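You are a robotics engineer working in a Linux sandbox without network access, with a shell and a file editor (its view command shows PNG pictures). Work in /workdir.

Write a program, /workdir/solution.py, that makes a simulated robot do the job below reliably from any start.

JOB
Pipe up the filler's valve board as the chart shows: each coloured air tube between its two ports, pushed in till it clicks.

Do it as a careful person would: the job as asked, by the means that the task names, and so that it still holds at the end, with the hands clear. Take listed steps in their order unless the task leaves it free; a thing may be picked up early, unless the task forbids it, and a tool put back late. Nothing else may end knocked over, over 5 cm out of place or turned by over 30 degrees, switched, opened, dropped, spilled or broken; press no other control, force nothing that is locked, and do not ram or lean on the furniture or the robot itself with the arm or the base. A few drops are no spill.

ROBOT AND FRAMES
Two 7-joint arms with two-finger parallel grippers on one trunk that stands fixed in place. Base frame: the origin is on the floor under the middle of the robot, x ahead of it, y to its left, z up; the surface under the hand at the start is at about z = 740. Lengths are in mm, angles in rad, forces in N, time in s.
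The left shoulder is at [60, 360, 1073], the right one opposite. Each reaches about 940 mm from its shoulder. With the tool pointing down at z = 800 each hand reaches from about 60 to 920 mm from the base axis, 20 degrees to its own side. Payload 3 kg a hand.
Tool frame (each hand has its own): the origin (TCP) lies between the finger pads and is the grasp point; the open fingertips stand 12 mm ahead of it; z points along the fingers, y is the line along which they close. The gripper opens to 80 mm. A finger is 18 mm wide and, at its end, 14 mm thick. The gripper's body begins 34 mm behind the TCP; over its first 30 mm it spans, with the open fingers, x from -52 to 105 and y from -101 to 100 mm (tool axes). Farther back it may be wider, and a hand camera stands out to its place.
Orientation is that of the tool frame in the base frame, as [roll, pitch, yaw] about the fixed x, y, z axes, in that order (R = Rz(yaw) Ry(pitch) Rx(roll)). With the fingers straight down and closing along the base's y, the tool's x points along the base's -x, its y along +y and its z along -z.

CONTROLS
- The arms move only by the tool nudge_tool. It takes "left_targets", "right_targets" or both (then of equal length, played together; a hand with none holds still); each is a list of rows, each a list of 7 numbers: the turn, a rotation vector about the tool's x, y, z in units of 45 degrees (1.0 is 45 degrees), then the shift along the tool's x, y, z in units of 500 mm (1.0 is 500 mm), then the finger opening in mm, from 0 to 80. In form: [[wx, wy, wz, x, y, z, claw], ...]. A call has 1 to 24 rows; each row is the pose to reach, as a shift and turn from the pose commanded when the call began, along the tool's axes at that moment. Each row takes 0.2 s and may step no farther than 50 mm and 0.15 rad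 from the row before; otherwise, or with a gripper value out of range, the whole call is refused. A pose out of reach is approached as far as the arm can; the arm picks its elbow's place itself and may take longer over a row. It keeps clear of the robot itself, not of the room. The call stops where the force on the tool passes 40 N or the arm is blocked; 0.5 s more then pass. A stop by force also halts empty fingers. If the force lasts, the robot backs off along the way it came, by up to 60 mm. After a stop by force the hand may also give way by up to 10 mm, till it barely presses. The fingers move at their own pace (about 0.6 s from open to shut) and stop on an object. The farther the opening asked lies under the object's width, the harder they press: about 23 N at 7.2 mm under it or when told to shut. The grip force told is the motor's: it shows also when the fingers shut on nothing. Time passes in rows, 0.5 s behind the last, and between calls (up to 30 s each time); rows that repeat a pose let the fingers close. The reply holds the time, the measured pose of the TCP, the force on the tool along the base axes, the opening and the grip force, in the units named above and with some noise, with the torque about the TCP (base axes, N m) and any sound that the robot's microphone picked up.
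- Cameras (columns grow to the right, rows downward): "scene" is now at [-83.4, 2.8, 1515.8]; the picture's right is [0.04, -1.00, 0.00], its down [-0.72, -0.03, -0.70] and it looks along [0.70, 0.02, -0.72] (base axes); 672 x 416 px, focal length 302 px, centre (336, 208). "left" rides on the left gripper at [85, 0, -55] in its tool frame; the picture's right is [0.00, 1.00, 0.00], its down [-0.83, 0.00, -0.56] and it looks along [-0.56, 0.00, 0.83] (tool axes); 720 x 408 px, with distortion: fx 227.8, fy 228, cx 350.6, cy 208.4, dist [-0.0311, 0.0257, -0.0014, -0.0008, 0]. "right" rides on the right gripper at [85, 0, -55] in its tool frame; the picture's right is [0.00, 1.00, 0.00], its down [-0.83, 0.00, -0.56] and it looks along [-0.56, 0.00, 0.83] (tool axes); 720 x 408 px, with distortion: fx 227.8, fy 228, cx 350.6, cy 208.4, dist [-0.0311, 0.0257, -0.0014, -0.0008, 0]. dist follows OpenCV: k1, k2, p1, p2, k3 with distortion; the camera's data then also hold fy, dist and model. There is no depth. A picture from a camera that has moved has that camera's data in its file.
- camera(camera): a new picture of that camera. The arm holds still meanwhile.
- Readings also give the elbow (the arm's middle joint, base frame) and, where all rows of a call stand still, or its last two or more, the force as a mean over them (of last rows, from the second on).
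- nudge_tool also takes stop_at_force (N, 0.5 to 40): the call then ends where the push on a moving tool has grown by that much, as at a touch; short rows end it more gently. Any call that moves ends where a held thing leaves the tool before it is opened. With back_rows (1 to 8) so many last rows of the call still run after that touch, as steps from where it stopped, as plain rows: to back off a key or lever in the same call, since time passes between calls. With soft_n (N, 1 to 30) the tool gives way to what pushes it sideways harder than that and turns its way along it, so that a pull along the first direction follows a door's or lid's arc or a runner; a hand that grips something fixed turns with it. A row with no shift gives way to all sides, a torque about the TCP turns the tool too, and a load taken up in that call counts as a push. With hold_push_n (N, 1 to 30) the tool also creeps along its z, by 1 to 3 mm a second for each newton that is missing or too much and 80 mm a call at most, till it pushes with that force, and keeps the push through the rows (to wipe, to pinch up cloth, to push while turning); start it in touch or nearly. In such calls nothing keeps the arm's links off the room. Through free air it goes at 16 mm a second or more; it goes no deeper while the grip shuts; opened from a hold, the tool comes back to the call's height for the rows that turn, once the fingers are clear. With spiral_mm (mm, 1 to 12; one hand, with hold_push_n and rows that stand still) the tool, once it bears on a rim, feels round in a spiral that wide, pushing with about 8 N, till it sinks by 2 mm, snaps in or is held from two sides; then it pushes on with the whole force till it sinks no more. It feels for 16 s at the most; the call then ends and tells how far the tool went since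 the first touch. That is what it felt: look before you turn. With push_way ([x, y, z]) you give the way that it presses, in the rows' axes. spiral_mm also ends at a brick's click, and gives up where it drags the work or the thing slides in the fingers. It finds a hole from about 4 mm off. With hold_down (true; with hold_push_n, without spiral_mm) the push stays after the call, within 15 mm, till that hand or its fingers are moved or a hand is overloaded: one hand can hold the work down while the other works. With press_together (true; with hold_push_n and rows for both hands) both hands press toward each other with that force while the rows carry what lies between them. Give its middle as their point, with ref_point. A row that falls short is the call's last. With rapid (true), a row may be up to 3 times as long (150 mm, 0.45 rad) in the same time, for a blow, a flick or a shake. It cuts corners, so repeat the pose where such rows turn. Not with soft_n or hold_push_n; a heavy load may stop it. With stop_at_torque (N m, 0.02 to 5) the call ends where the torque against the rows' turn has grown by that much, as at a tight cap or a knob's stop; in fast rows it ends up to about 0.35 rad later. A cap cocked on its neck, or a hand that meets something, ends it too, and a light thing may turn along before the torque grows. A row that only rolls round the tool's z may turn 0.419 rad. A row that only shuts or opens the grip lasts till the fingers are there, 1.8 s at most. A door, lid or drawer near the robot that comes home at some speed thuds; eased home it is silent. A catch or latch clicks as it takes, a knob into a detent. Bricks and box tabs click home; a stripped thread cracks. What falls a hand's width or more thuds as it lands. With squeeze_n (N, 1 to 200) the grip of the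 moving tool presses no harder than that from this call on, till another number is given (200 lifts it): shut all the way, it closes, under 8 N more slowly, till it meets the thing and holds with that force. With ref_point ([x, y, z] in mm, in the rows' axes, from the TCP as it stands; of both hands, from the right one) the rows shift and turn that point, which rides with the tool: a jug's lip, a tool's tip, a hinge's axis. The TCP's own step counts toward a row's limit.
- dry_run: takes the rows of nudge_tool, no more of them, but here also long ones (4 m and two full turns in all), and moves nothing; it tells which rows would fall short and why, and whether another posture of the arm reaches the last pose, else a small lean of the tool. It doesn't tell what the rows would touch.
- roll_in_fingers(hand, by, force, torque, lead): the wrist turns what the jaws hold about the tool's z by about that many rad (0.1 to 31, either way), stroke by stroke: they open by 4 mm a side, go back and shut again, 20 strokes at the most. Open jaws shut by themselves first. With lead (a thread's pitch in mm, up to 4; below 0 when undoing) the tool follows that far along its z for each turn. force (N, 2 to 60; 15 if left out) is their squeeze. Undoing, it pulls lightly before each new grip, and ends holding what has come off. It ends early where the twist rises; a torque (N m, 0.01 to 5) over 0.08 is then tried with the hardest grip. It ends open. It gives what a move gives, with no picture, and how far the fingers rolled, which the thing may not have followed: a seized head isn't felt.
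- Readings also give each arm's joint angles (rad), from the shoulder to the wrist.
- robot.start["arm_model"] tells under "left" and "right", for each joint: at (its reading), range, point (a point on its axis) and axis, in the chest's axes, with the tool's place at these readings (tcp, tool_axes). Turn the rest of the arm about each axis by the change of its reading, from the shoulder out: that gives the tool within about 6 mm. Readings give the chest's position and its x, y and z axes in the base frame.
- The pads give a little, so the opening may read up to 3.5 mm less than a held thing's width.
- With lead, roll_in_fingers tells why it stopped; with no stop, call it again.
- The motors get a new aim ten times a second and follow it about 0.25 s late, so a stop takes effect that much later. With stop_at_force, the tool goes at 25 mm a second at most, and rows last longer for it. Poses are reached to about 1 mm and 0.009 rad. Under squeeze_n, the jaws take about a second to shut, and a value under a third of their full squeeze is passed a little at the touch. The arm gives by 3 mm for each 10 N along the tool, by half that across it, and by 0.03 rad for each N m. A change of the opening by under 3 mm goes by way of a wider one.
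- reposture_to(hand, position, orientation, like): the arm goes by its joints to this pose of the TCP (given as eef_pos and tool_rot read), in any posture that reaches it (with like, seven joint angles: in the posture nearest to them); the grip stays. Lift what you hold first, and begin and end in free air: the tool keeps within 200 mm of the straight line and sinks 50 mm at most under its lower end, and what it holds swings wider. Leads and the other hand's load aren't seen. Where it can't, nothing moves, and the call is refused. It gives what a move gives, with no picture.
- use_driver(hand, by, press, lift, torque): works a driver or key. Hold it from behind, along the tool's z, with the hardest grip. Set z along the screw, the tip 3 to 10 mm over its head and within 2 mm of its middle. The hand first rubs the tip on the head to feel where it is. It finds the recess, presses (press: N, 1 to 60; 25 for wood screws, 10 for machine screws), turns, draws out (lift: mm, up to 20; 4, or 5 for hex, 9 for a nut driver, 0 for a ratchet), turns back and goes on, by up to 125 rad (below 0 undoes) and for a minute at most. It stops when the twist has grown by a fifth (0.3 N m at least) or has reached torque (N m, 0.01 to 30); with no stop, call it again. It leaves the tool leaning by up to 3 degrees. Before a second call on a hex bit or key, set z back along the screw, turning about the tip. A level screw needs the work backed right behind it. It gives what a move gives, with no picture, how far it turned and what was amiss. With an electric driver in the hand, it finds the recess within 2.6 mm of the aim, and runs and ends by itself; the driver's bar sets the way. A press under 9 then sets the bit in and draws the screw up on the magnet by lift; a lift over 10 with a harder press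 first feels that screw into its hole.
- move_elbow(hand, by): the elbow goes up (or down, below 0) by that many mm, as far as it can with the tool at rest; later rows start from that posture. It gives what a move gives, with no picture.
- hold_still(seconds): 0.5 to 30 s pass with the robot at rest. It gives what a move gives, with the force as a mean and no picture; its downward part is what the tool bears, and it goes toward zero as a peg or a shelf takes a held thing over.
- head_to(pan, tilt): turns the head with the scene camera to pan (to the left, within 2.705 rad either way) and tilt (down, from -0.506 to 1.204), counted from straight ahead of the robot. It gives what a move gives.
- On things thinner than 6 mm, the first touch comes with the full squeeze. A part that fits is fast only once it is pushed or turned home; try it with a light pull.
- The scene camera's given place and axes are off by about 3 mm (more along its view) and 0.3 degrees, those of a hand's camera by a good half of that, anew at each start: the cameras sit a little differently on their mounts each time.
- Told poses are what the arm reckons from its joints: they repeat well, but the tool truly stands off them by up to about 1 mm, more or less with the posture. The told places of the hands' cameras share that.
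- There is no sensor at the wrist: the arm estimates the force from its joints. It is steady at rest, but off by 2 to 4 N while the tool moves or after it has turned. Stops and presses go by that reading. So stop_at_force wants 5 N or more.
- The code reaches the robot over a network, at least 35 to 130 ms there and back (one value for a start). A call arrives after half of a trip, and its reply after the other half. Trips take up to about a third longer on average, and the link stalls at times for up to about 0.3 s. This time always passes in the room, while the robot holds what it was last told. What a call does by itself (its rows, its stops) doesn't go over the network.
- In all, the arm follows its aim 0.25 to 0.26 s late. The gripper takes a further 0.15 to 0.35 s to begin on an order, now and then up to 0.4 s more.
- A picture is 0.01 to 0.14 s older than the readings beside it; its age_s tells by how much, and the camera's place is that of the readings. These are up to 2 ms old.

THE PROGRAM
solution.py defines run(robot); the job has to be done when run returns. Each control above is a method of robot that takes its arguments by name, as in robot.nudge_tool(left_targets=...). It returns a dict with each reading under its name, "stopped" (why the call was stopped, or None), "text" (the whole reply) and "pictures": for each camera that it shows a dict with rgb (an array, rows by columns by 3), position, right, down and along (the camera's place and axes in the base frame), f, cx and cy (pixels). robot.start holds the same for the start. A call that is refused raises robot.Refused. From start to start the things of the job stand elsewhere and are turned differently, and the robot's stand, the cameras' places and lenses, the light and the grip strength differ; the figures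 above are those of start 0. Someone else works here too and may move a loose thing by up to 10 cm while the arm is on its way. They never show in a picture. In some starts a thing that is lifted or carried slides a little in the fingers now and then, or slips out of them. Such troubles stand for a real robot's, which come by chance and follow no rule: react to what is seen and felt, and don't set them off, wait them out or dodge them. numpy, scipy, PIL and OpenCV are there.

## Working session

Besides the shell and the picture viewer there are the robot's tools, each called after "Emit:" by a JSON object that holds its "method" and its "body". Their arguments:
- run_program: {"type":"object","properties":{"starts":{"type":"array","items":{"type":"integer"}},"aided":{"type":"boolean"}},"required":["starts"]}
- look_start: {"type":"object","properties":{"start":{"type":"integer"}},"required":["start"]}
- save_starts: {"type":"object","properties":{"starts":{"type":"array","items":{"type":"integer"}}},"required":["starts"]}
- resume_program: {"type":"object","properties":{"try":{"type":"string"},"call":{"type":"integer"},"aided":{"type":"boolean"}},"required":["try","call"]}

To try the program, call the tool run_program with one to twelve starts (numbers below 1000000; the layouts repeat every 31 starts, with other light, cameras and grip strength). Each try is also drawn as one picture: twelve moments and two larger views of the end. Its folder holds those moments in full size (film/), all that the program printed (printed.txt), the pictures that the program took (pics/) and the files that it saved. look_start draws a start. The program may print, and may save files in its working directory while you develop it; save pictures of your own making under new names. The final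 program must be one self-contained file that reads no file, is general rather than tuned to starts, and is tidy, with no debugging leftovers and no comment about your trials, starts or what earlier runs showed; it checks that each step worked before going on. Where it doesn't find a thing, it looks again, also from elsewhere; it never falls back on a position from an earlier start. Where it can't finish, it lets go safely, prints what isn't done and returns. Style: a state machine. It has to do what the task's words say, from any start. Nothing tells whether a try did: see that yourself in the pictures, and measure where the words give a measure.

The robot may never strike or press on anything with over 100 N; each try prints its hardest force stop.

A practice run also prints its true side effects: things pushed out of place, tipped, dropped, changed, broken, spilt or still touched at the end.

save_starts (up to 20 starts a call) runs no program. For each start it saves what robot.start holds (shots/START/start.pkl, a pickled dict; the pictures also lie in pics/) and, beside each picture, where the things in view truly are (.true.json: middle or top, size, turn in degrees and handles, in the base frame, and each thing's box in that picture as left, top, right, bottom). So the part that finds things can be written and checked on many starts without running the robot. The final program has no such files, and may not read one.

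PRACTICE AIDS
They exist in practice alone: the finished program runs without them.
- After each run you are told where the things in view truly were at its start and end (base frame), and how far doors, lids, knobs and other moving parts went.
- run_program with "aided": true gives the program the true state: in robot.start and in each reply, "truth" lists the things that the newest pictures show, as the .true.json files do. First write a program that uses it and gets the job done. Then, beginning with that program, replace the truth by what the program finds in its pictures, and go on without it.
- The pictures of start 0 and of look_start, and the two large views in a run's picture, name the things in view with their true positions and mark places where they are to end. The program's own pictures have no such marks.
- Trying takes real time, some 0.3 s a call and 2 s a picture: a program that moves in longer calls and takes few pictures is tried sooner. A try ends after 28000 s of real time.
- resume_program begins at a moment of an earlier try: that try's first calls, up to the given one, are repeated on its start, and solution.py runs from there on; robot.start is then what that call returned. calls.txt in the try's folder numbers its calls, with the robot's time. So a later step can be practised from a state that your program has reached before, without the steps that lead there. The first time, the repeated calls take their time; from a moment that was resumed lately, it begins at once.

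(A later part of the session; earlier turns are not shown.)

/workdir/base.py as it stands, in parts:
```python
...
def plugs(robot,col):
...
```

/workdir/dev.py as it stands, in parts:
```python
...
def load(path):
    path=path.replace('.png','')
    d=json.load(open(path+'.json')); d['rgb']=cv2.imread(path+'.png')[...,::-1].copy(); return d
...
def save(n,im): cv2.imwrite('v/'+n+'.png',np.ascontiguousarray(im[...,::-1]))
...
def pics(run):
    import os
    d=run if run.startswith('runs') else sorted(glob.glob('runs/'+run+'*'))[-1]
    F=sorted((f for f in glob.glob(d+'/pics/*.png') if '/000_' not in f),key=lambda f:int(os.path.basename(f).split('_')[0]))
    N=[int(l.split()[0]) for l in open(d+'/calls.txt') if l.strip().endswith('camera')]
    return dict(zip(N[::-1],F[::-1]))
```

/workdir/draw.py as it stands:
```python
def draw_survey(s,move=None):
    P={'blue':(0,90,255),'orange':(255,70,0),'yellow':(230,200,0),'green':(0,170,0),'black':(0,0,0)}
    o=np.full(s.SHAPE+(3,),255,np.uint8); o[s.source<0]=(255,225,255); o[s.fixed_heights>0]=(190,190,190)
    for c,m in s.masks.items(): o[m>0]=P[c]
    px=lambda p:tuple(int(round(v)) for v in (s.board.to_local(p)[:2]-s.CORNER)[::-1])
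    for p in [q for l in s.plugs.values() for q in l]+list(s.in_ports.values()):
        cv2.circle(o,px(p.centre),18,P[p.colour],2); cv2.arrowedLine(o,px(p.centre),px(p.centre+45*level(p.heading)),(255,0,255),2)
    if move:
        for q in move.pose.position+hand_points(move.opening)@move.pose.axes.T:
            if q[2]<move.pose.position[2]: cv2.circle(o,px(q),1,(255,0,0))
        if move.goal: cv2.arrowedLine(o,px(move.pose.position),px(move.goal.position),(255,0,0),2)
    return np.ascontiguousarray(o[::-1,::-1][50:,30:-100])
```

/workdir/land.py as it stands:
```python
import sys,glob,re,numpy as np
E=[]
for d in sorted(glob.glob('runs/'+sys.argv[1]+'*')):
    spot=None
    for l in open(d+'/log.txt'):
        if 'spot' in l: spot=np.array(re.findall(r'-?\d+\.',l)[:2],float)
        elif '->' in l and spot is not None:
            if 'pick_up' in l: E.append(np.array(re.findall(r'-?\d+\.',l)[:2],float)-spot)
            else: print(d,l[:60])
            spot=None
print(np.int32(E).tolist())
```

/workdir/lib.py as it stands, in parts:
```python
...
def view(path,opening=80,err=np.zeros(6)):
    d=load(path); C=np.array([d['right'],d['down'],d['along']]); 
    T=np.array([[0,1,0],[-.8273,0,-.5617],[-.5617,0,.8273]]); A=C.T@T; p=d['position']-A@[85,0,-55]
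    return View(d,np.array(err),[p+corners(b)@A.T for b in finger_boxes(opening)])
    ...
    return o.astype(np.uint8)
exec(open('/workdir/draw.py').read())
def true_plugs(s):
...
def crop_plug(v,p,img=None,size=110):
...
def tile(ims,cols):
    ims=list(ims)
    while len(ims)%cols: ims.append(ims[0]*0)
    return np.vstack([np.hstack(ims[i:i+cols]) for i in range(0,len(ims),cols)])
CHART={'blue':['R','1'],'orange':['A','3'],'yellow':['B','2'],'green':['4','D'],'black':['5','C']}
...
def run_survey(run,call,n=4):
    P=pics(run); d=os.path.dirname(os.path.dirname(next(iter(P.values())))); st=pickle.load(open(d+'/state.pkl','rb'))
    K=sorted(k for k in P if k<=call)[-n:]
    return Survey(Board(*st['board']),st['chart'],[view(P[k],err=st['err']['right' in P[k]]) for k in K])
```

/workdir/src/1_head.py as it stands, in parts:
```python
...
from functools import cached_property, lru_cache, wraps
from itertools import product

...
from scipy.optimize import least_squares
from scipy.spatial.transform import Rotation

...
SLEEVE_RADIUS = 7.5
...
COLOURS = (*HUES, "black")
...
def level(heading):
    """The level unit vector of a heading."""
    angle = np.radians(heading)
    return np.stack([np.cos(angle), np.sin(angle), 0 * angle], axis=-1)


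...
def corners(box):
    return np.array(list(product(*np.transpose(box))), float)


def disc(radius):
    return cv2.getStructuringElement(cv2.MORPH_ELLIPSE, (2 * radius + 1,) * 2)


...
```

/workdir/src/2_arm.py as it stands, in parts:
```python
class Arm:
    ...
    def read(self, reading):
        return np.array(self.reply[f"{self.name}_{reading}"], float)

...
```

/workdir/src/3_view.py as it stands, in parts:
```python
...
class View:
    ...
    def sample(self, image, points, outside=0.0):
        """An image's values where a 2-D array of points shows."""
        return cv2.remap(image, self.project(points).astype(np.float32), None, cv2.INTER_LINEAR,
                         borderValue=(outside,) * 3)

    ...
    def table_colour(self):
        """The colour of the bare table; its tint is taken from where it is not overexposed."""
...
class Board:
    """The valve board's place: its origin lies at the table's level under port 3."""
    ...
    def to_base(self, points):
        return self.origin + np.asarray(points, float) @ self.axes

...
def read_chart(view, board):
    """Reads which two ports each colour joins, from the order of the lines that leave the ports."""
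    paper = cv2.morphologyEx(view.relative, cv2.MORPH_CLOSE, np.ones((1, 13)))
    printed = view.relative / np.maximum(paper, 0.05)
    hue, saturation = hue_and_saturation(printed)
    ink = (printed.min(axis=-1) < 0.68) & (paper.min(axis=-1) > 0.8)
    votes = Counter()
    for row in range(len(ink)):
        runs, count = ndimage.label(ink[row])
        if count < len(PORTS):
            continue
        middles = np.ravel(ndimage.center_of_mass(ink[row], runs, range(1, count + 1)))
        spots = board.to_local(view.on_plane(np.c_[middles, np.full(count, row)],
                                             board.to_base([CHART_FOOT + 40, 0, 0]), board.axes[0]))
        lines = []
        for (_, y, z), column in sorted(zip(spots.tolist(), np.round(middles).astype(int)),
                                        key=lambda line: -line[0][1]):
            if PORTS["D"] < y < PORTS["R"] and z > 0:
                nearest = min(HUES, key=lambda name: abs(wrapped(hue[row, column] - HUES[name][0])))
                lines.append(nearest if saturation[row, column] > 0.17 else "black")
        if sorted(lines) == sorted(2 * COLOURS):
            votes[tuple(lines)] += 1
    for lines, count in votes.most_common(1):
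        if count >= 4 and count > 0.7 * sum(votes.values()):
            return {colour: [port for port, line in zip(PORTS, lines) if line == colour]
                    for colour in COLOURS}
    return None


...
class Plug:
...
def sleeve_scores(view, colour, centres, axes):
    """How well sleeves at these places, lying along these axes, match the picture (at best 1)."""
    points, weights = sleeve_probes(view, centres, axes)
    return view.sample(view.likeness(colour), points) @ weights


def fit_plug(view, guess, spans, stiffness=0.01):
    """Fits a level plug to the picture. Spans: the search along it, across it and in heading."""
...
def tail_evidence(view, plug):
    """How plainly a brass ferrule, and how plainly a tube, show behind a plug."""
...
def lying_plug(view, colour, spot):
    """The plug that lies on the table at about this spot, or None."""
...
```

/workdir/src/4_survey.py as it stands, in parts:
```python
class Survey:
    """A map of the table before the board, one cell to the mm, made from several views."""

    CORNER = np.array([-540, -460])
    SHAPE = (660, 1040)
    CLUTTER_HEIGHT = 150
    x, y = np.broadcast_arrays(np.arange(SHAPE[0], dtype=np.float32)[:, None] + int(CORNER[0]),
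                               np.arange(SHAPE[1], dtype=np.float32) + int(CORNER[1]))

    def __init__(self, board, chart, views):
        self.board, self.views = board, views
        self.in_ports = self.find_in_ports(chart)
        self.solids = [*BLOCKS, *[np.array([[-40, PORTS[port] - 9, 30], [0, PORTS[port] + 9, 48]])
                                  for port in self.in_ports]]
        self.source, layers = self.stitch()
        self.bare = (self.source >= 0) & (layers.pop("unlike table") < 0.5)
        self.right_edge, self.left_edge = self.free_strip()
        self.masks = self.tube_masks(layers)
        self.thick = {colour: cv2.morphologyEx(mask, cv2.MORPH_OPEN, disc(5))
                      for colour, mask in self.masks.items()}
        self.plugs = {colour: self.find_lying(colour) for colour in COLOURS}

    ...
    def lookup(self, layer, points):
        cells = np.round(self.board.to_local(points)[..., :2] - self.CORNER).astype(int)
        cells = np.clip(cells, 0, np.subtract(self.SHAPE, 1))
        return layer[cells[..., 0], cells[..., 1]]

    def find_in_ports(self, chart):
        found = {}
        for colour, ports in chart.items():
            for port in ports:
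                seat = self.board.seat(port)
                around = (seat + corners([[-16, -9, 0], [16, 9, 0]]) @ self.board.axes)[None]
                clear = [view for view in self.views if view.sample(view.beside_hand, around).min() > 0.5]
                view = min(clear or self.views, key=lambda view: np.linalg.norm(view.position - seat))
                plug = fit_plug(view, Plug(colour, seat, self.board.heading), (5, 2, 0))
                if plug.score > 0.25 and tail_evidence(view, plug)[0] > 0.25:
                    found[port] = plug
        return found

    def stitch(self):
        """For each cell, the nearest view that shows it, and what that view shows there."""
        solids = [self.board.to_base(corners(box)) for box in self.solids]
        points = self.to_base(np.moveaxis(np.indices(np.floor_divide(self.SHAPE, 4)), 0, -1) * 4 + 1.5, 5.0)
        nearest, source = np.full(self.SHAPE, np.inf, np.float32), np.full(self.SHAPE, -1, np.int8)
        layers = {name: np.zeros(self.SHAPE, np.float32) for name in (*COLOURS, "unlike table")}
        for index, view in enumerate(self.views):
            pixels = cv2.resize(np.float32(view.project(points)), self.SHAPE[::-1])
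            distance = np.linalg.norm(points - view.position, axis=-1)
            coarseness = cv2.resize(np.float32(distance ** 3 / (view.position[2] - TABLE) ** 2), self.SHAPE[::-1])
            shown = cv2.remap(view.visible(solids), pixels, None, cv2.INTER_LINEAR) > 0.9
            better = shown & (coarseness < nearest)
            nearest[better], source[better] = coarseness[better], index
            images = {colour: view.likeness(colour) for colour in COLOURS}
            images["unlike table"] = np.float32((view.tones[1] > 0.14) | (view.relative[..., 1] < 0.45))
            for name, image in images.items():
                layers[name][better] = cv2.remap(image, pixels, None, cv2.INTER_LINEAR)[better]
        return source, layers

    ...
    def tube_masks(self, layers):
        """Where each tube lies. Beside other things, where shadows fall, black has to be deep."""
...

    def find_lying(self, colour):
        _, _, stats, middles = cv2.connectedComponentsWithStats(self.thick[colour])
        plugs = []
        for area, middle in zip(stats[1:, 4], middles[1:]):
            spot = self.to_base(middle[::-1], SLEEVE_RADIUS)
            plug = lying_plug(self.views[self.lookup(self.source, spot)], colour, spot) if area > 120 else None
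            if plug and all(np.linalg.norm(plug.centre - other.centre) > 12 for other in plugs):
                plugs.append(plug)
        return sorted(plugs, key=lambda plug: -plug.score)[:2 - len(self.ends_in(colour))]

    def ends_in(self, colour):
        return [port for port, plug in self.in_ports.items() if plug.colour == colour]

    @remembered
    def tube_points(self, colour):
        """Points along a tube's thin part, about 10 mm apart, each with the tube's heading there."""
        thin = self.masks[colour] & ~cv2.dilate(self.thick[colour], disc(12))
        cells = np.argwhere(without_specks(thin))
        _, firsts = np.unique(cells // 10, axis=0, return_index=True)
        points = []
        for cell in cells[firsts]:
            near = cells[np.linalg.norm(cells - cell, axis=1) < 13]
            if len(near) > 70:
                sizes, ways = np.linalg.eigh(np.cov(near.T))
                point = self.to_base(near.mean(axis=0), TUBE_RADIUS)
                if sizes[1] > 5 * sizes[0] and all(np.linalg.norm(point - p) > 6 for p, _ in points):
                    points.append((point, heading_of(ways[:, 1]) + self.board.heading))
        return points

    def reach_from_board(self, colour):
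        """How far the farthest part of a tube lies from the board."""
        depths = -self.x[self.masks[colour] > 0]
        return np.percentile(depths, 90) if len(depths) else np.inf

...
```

View /workdir/v/a.png

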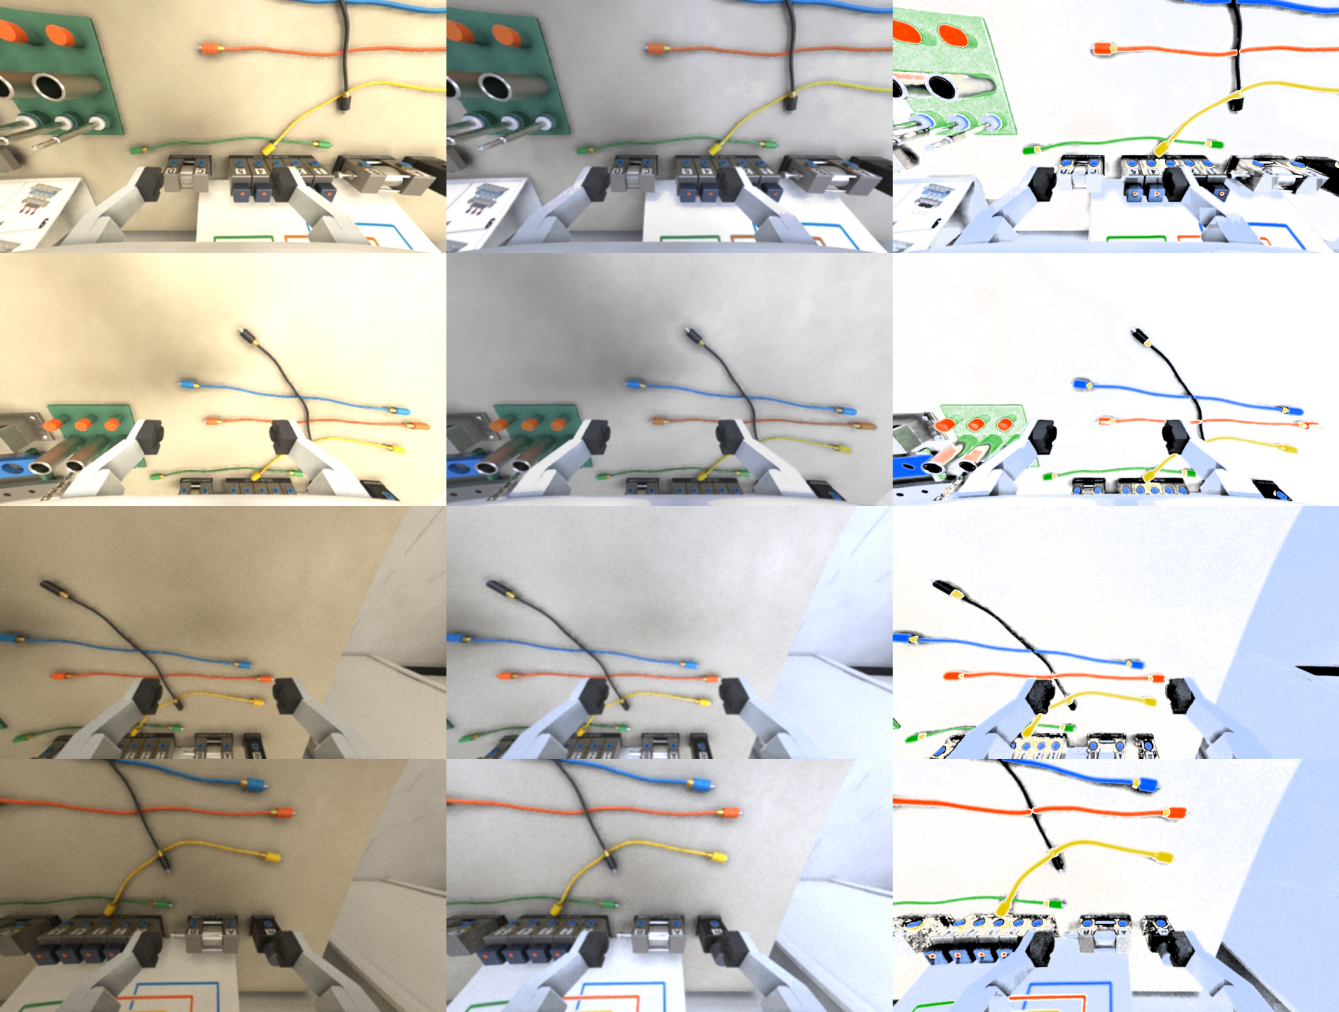

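```bash
cd /workdir && python3 - <<'E'
p='src/3_view.py'; s=open(p).read()
s=s.replace('''    paper = cv2.morphologyEx(view.relative, cv2.MORPH_CLOSE, np.ones((1, 13)))
    printed = view.relative / np.maximum(paper, 0.05)
''','''    image = cv2.GaussianBlur(np.float32(view.rgb / view.table_colour()), (0, 0), 0.6)
    paper = cv2.morphologyEx(image, cv2.MORPH_CLOSE, np.ones((1, 13)))
    printed = image / np.maximum(paper, 0.05)
''')
open(p,'w').write(s)
E
cat > t8.py <<'E'
from lib import *
import re
ims=[]
for d in sorted(sum([glob.glob('runs/'+a+'*') for a in sys.argv[1:]],[])):
    L=open(d+'/log.txt').read()
    c=int(re.search(r'\[(\d+) \d+\] study_chart',L)[1]); c2=re.search(r'\[(\d+) \d+\] in ',L)
    if not c2: continue
    P=pics(d); st=pickle.load(open(d+'/state.pkl','rb')); B=Board(*st['board'])
    v=view(P[c],err=st['err']['right' in P[c]])
    S=run_survey(d,int(c2[1]))
    print(d,read_chart(v,B)==CHART,B.origin,S.right_edge,S.left_edge,''.join(str(len(S.plugs[c])) for c in COLOURS))
    ims.append(cv2.resize(draw_survey(S),None,fx=.4,fy=.4,interpolation=cv2.INTER_AREA))
save('a',tile(ims,4))
E
python3 t8.py 008 009
```

```text
runs/008_start11 True [759.83 -44.42 739.79] -319.0 490.0 22222
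runs/008_start13 True [761.74 -95.24 739.05] -317.0 493.0 22222Traceback (most recent call last):
  File "/workdir/t8.py", line 8, in <module>
    P=pics(d); st=pickle.load(open(d+'/state.pkl','rb')); B=Board(*st['board'])
  File "/workdir/dev.py", line 43, in pics
    N=[int(l.split()[0]) for l in open(d+'/calls.txt') if l.strip().endswith('camera')]
                                  ~~~~^^^^^^^^^^^^^^^^
FileNotFoundError: [Errno 2] No such file or directory: 'runs/009_start0/calls.txt'
```

View /workdir/v/a.png

```text
The path /workdir/v/a.png does not exist. Please provide a valid path.
```

```bash
cd /workdir && ls runs/009_start0 runs/009_start0/pics | head -30; sed -i "s|    L=open(d+'/log.txt').read()|    if not os.path.exists(d+'/calls.txt'): continue\n    L=open(d+'/log.txt').read()|" t8.py; python3 t8.py 008 009
```

```text
runs/009_start0:
log.txt
pics
printed.txt
s0043.png
s0070.png
s0092.png
s0121.png
s0148.png
s0170.png
s0204.png
s0235.png
s0271.png
solution.py
state.pkl

runs/009_start0/pics:
000_left.json
000_left.png
000_right.json
000_right.png
000_scene.json
000_scene.png
003_left.json
003_left.png
007_left.json
007_left.png
009_left.json
009_left.png
014_left.json
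runs/008_start11 True [759.83 -44.42 739.79] -319.0 490.0 22222
runs/008_start13 True [761.74 -95.24 739.05] -317.0 493.0 22222
runs/009_start15 True [ 810.03 -144.89  740.03] -317.0 492.0 22222
runs/009_start21 True [759.23 -44.69 739.62] -316.0 490.0 22222
runs/009_start24 True [757.34 -45.33 739.02] -319.0 515.0 12222
runs/009_start3 True [759.69 -44.05 738.78] -317.0 518.0 22222
runs/009_start4 True [759.42 -44.48 739.78] -318.0 579.0 22222
runs/009_start5 True [758.74 -44.26 738.59] -318.0 494.0 22222
runs/009_start7 True [759.28 -44.5  739.63] -319.0 500.0 22222
runs/009_start9 True [759.24 -45.   740.62] -316.0 494.0 22222
```

View /workdir/v/a.png

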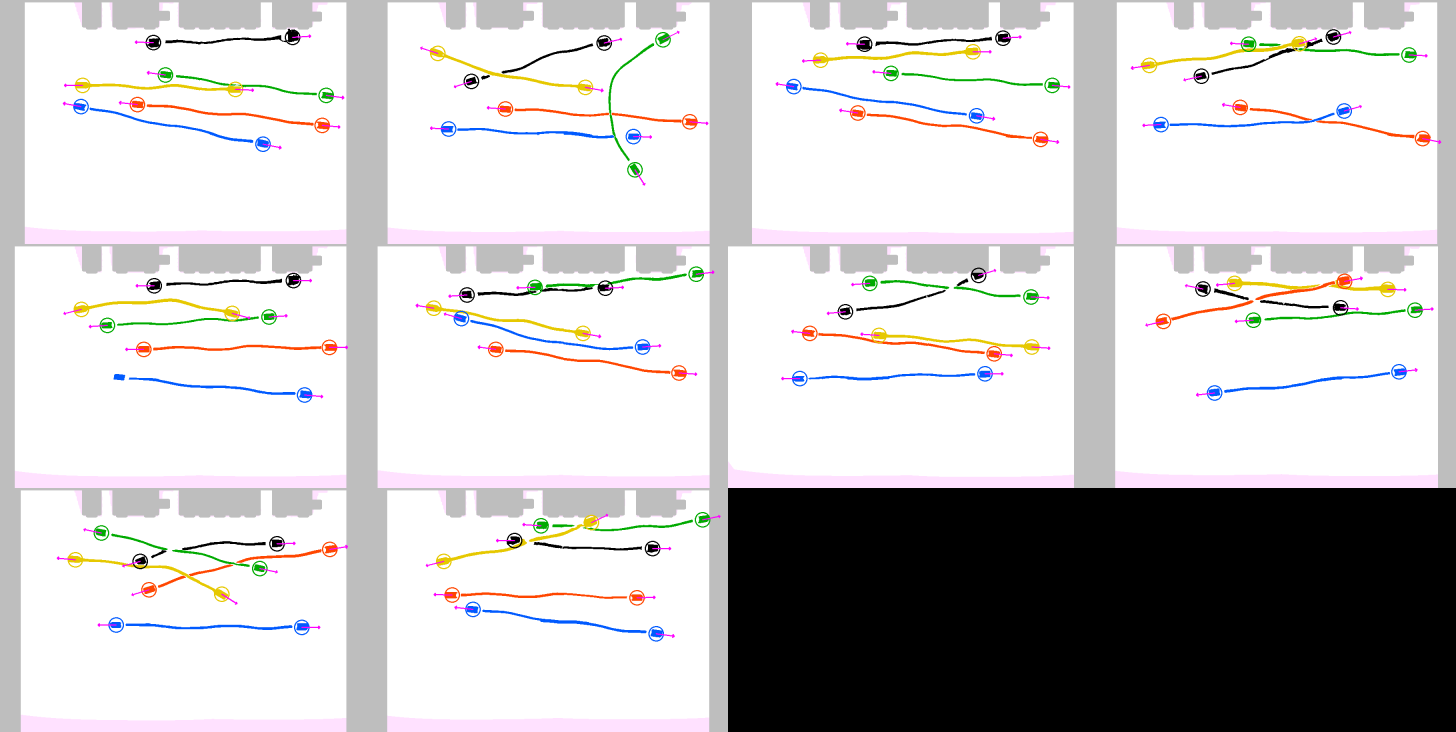

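```bash
cd /workdir && cat > t.py <<'E'
from lib import *
import re
d='runs/009_start24'
L=open(d+'/log.txt').read(); c2=int(re.search(r'\[(\d+) \d+\] in ',L)[1])
S=run_survey(d,c2)
_,_,st,mid=cv2.connectedComponentsWithStats(S.thick['blue']); ims=[]
for a,m in zip(st[1:,4],mid[1:]):
    spot=S.to_base(m[::-1],7.5); print(a,spot,S.lookup(S.source,spot))
    for v in S.views:
        H=np.arange(0,180,10.); sc=sleeve_scores(v,'blue',np.tile(spot,(len(H),1)),level(H))
        bw=[fit_plug(v,Plug('blue',spot,H[sc.argmax()]-t),(7,3,18)) for t in(0,180)]
        print('  ',[(round(p.heading),round(p.score,2),tail_evidence(v,p)) for p in bw])
        ims+=crop_plug(v,bw[0],size=160)
save('a',tile(ims,8))
E
python3 t.py
```

```text
463 [ 451.52 -261.21  746.52] 1
   [(0, np.float64(0.0), array([0., 0.], dtype=float32)), (-180, np.float64(0.0), array([0., 0.], dtype=float32))]
   [(84, np.float64(0.74), array([0., 0.], dtype=float32)), (-95, np.float64(0.8), array([0.68, 0.87], dtype=float32))]
   [(0, np.float64(0.0), array([0., 0.], dtype=float32)), (-180, np.float64(0.0), array([0., 0.], dtype=float32))]
   [(0, np.float64(0.0), array([0., 0.], dtype=float32)), (-180, np.float64(0.0), array([0., 0.], dtype=float32))]
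355 [492.98 204.48 746.52] 3
   [(0, np.float64(0.0), array([0., 0.], dtype=float32)), (-180, np.float64(0.0), array([0., 0.], dtype=float32))]
   [(84, np.float64(0.69), array([0.39, 0.83], dtype=float32)), (-96, np.float64(0.49), array([0.  , 0.01], dtype=float32))]
   [(86, np.float64(0.68), array([0.52, 0.75], dtype=float32)), (-94, np.float64(0.66), array([0.  , 0.01], dtype=float32))]
   [(90, np.float64(0.73), array([0.11, 0.85], dtype=float32)), (-90, np.float64(0.7), array([0.  , 0.03], dtype=float32))]
```

View /workdir/v/a.png

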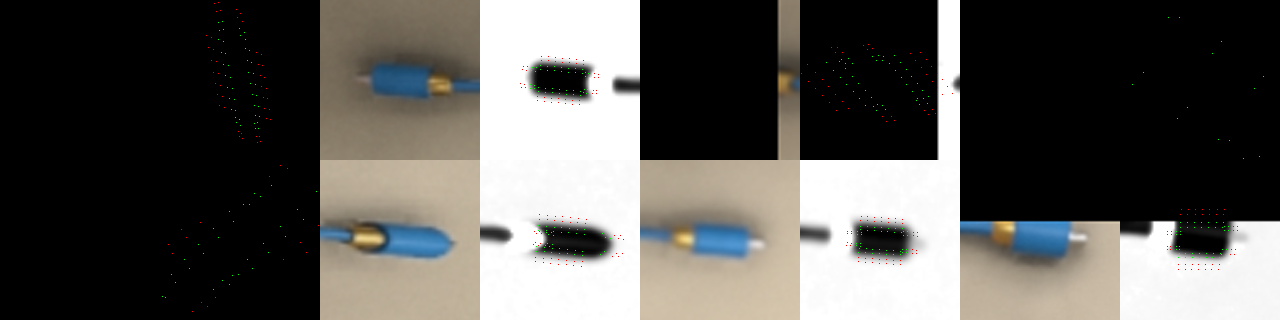

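```bash
cd /workdir && python3 land.py 00[89] && python3 - <<'E'
p='src/4_survey.py'; s=open(p).read()
s=s.replace("SHAPE = (660, 1040)","SHAPE = (660, 960)")
old=s[s.index("    def find_in_ports"):s.index("    def stitch")]
new='''    def views_of(self, spot, length, width):
        """The two nearest views that show a patch round a spot whole; else the nearest of all."""
        patch = spot + corners([[-length, -width, 0], [length, width, 0]]) @ self.board.axes / 2
        views = sorted(self.views, key=lambda view: np.linalg.norm(view.position - spot))
        whole = [view for view in views if view.sample(view.beside_hand, patch[None]).min() > 0.5]
        return whole[:2] or views[:1]

    def find_in_ports(self, chart):
        found = {}
        for colour, ports in chart.items():
            for port in ports:
                seat = self.board.seat(port)
                view = self.views_of(seat, 32, 18)[0]
                plug = fit_plug(view, Plug(colour, seat, self.board.heading), (5, 2, 0))
                if plug.score > 0.25 and tail_evidence(view, plug)[0] > 0.25:
                    found[port] = plug
        return found

'''
s=s.replace(old,new)
old=s[s.index("    def find_lying"):s.index("    def ends_in")]
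new='''    def find_lying(self, colour):
        _, _, stats, middles = cv2.connectedComponentsWithStats(self.thick[colour])
        plugs = []
        for middle in middles[1:][stats[1:, 4] > 120]:
            spot = self.to_base(middle[::-1], SLEEVE_RADIUS)
            if any(np.linalg.norm((spot - plug.centre)[:2]) < 12 for plug in self.in_ports.values()):
                continue
            fits = (lying_plug(view, colour, spot) for view in self.views_of(spot, 28, 28))
            plug = next(filter(None, fits), None)
            if plug and all(np.linalg.norm(plug.centre - other.centre) > 12 for other in plugs):
                plugs.append(plug)
        return sorted(plugs, key=lambda plug: -plug.score)[:2 - len(self.ends_in(colour))]

'''
new=new.replace('''            if any(np.linalg.norm((spot - plug.centre)[:2]) < 12 for plug in self.in_ports.values()):
                continue
''','')
s=s.replace(old,new)
s=s.replace('''        self.masks = self.tube_masks(layers)
''','''        self.uppermost = {colour: layers[colour] > 0.5 for colour in COLOURS}
        self.masks = self.tube_masks(layers)
''')
s=s.replace('''    def reach_from_board(self''','''    @remembered
    def crossings(self, colour):
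        """Where other tubes lie over this one, each with its colour."""
        found = []
        for (point, heading), turn in product(self.tube_points(colour), (0, 180)):
            line = point + np.outer(np.arange(4, 23), level(heading + turn))
            hidden = line[~self.lookup(self.uppermost[colour], line)]
            found += [(hidden[0], other) for other in COLOURS
                      if self.lookup(self.uppermost[other], hidden).sum() >= 3
                      and all(np.linalg.norm(hidden[0] - plug.centre) > 30 for plug in self.plugs[colour])]
        return found

    def reach_from_board(self''')
open(p,'w').write(s)
E
sed -i 's/\[50:,30:-100\]/[50:,:-100]/' draw.py
python3 - <<'E'
p='/workdir/draw.py'; s=open(p).read()
s=s.replace("    if move:\n","    for c in P:\n        for q,other in s.crossings(c): cv2.drawMarker(o,px(q),P[other],cv2.MARKER_SQUARE,22,2)\n    if move:\n",1)
open(p,'w').write(s)
E
python3 t8.py 008 009
```

```text
runs/009_start25 [284 570] in 1A3B2 clicked 5 lying 10022 -> shift left blue 
[[-16, -53], [40, 72], [14, 46], [64, -110], [-23, -46], [-23, -28], [6, -46], [7, 23], [-4, 22], [-39, 21], [-15, -28], [-36, 59], [26, -73], [73, 118], [-10, -31], [-20, -15]]
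runs/008_start11 True [759.83 -44.42 739.79] -319.0 490.0 22222
runs/008_start13 True [761.74 -95.24 739.05] -317.0 493.0 22222
runs/009_start15 True [ 810.03 -144.89  740.03] -317.0 492.0 22222
runs/009_start21 True [759.23 -44.69 739.62] -316.0 490.0 22222
runs/009_start24 True [757.34 -45.33 739.02] -319.0 499.0 22222
runs/009_start3 True [759.69 -44.05 738.78] -317.0 497.0 22222
runs/009_start4 True [759.42 -44.48 739.78] -318.0 499.0 22222
runs/009_start5 True [758.74 -44.26 738.59] -318.0 494.0 22222
runs/009_start7 True [759.28 -44.5  739.63] -319.0 499.0 22222
runs/009_start9 True [759.24 -45.   740.62] -316.0 494.0 22222
```

View /workdir/v/a.png

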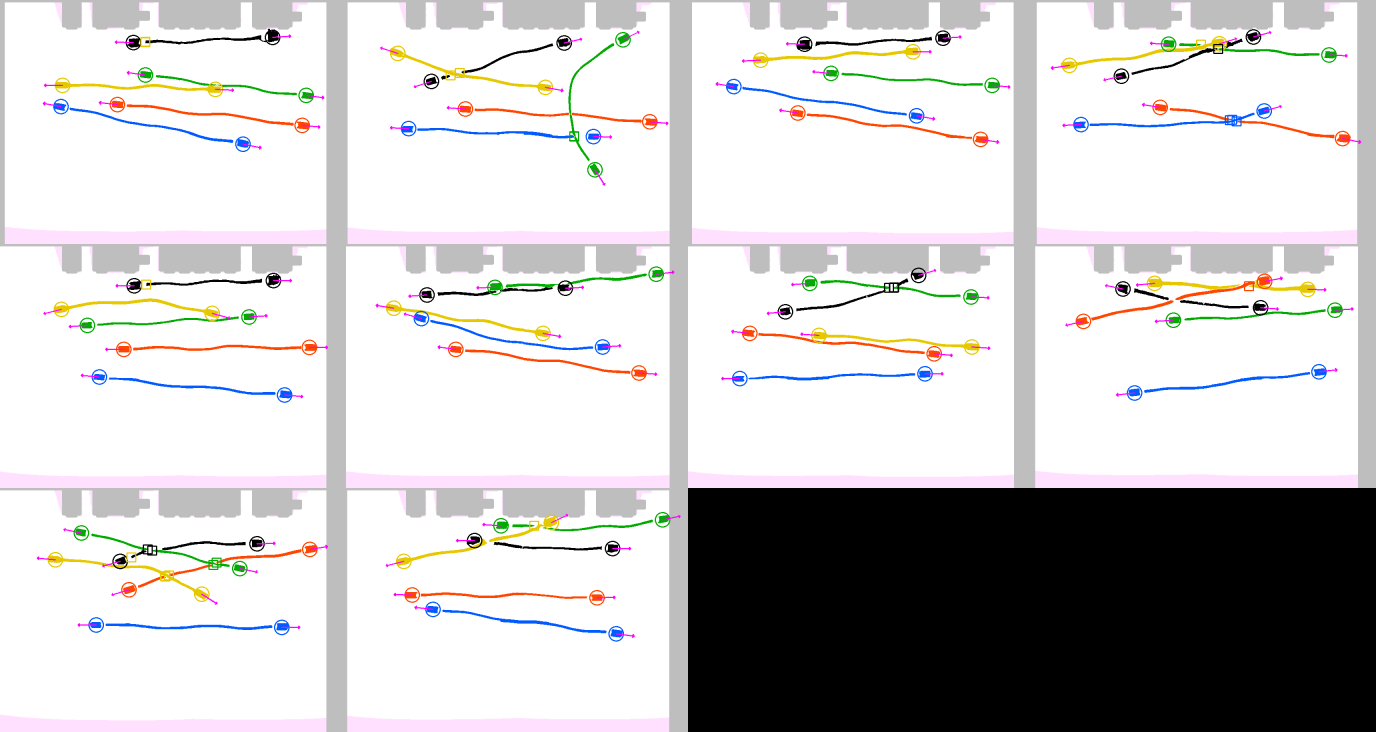

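```bash
cd /workdir && python3 - <<'E'
p='src/4_survey.py'; s=open(p).read()
s=s.replace('''        self.uppermost = {colour: layers[colour] > 0.5 for colour in COLOURS}
''','')
old=s[s.index("    @remembered\n    def crossings"):s.index("    def reach_from_board")]
new='''    @remembered
    def crossings(self, colour):
        """Where other tubes lie over this one, each with its colour."""
        covers = {**self.masks, "black": cv2.dilate(self.masks["black"], disc(14))}
        found = []
        for (point, heading), turn in product(self.tube_points(colour), (0, 180)):
            line = point + np.outer(np.arange(4, 27), level(heading + turn))
            hidden = line[self.lookup(self.masks[colour], line) == 0][:20 if colour == "black" else 7]
            found += [(hidden[0], other) for other, cover in covers.items()
                      if self.lookup(cover, hidden).sum() >= 3]
        return found

'''
s=s.replace(old,new)
open(p,'w').write(s)
E
python3 t8.py 008 009 >/dev/null
```

```text
(no output)
```

View /workdir/v/a.png

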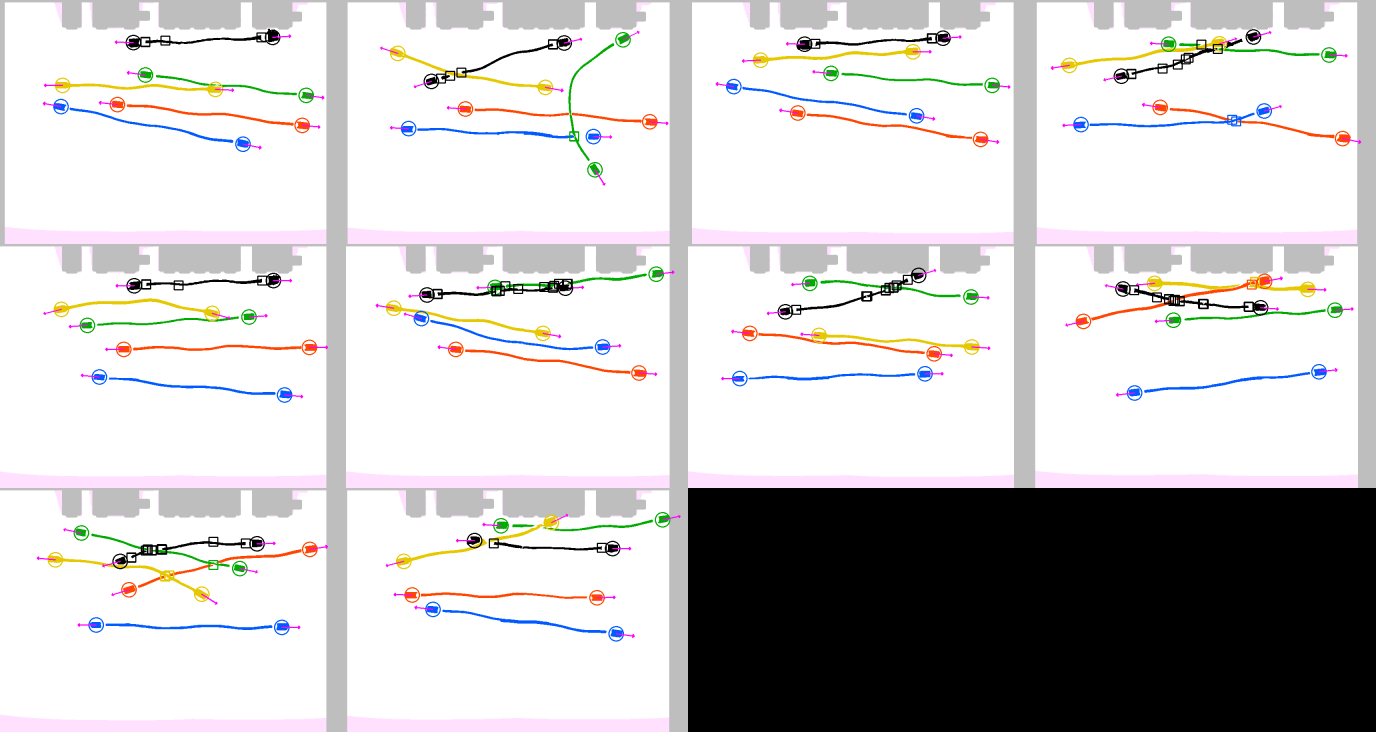

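```bash
cd /workdir && python3 - <<'E'
p='src/4_survey.py'; s=open(p).read()
old=s[s.index("    @remembered\n    def crossings"):s.index("    def reach_from_board")]
new='''    @remembered
    def crossings(self, colour):
        """Where other tubes lie over this one and so part it in the map, each with its colour."""
        count, labels = cv2.connectedComponents(self.masks[colour])
        pieces = [np.argwhere(labels == label)[::3] for label in range(1, count)]
        covers = {**self.masks, "black": cv2.dilate(self.masks["black"], disc(12))}
        found = []
        for one, another in combinations(pieces, 2):
            gaps, nearest = cKDTree(another).query(one)
            if gaps.min() < 70:
                gap = self.to_base(np.linspace(one[gaps.argmin()], another[nearest[gaps.argmin()]], 21), 0)
                found += [(gap[10], other) for other, cover in covers.items()
                          if other != colour and self.lookup(cover, gap).any()]
        return found

'''
s=s.replace(old,new)
open(p,'w').write(s)
p='src/1_head.py'; s=open(p).read()
s=s.replace("from itertools import product","from itertools import combinations, product").replace("from scipy.spatial.transform","from scipy.spatial import cKDTree\nfrom scipy.spatial.transform")
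open(p,'w').write(s)
E
python3 t8.py 008 009 >/dev/null
```

```text
(no output)
```

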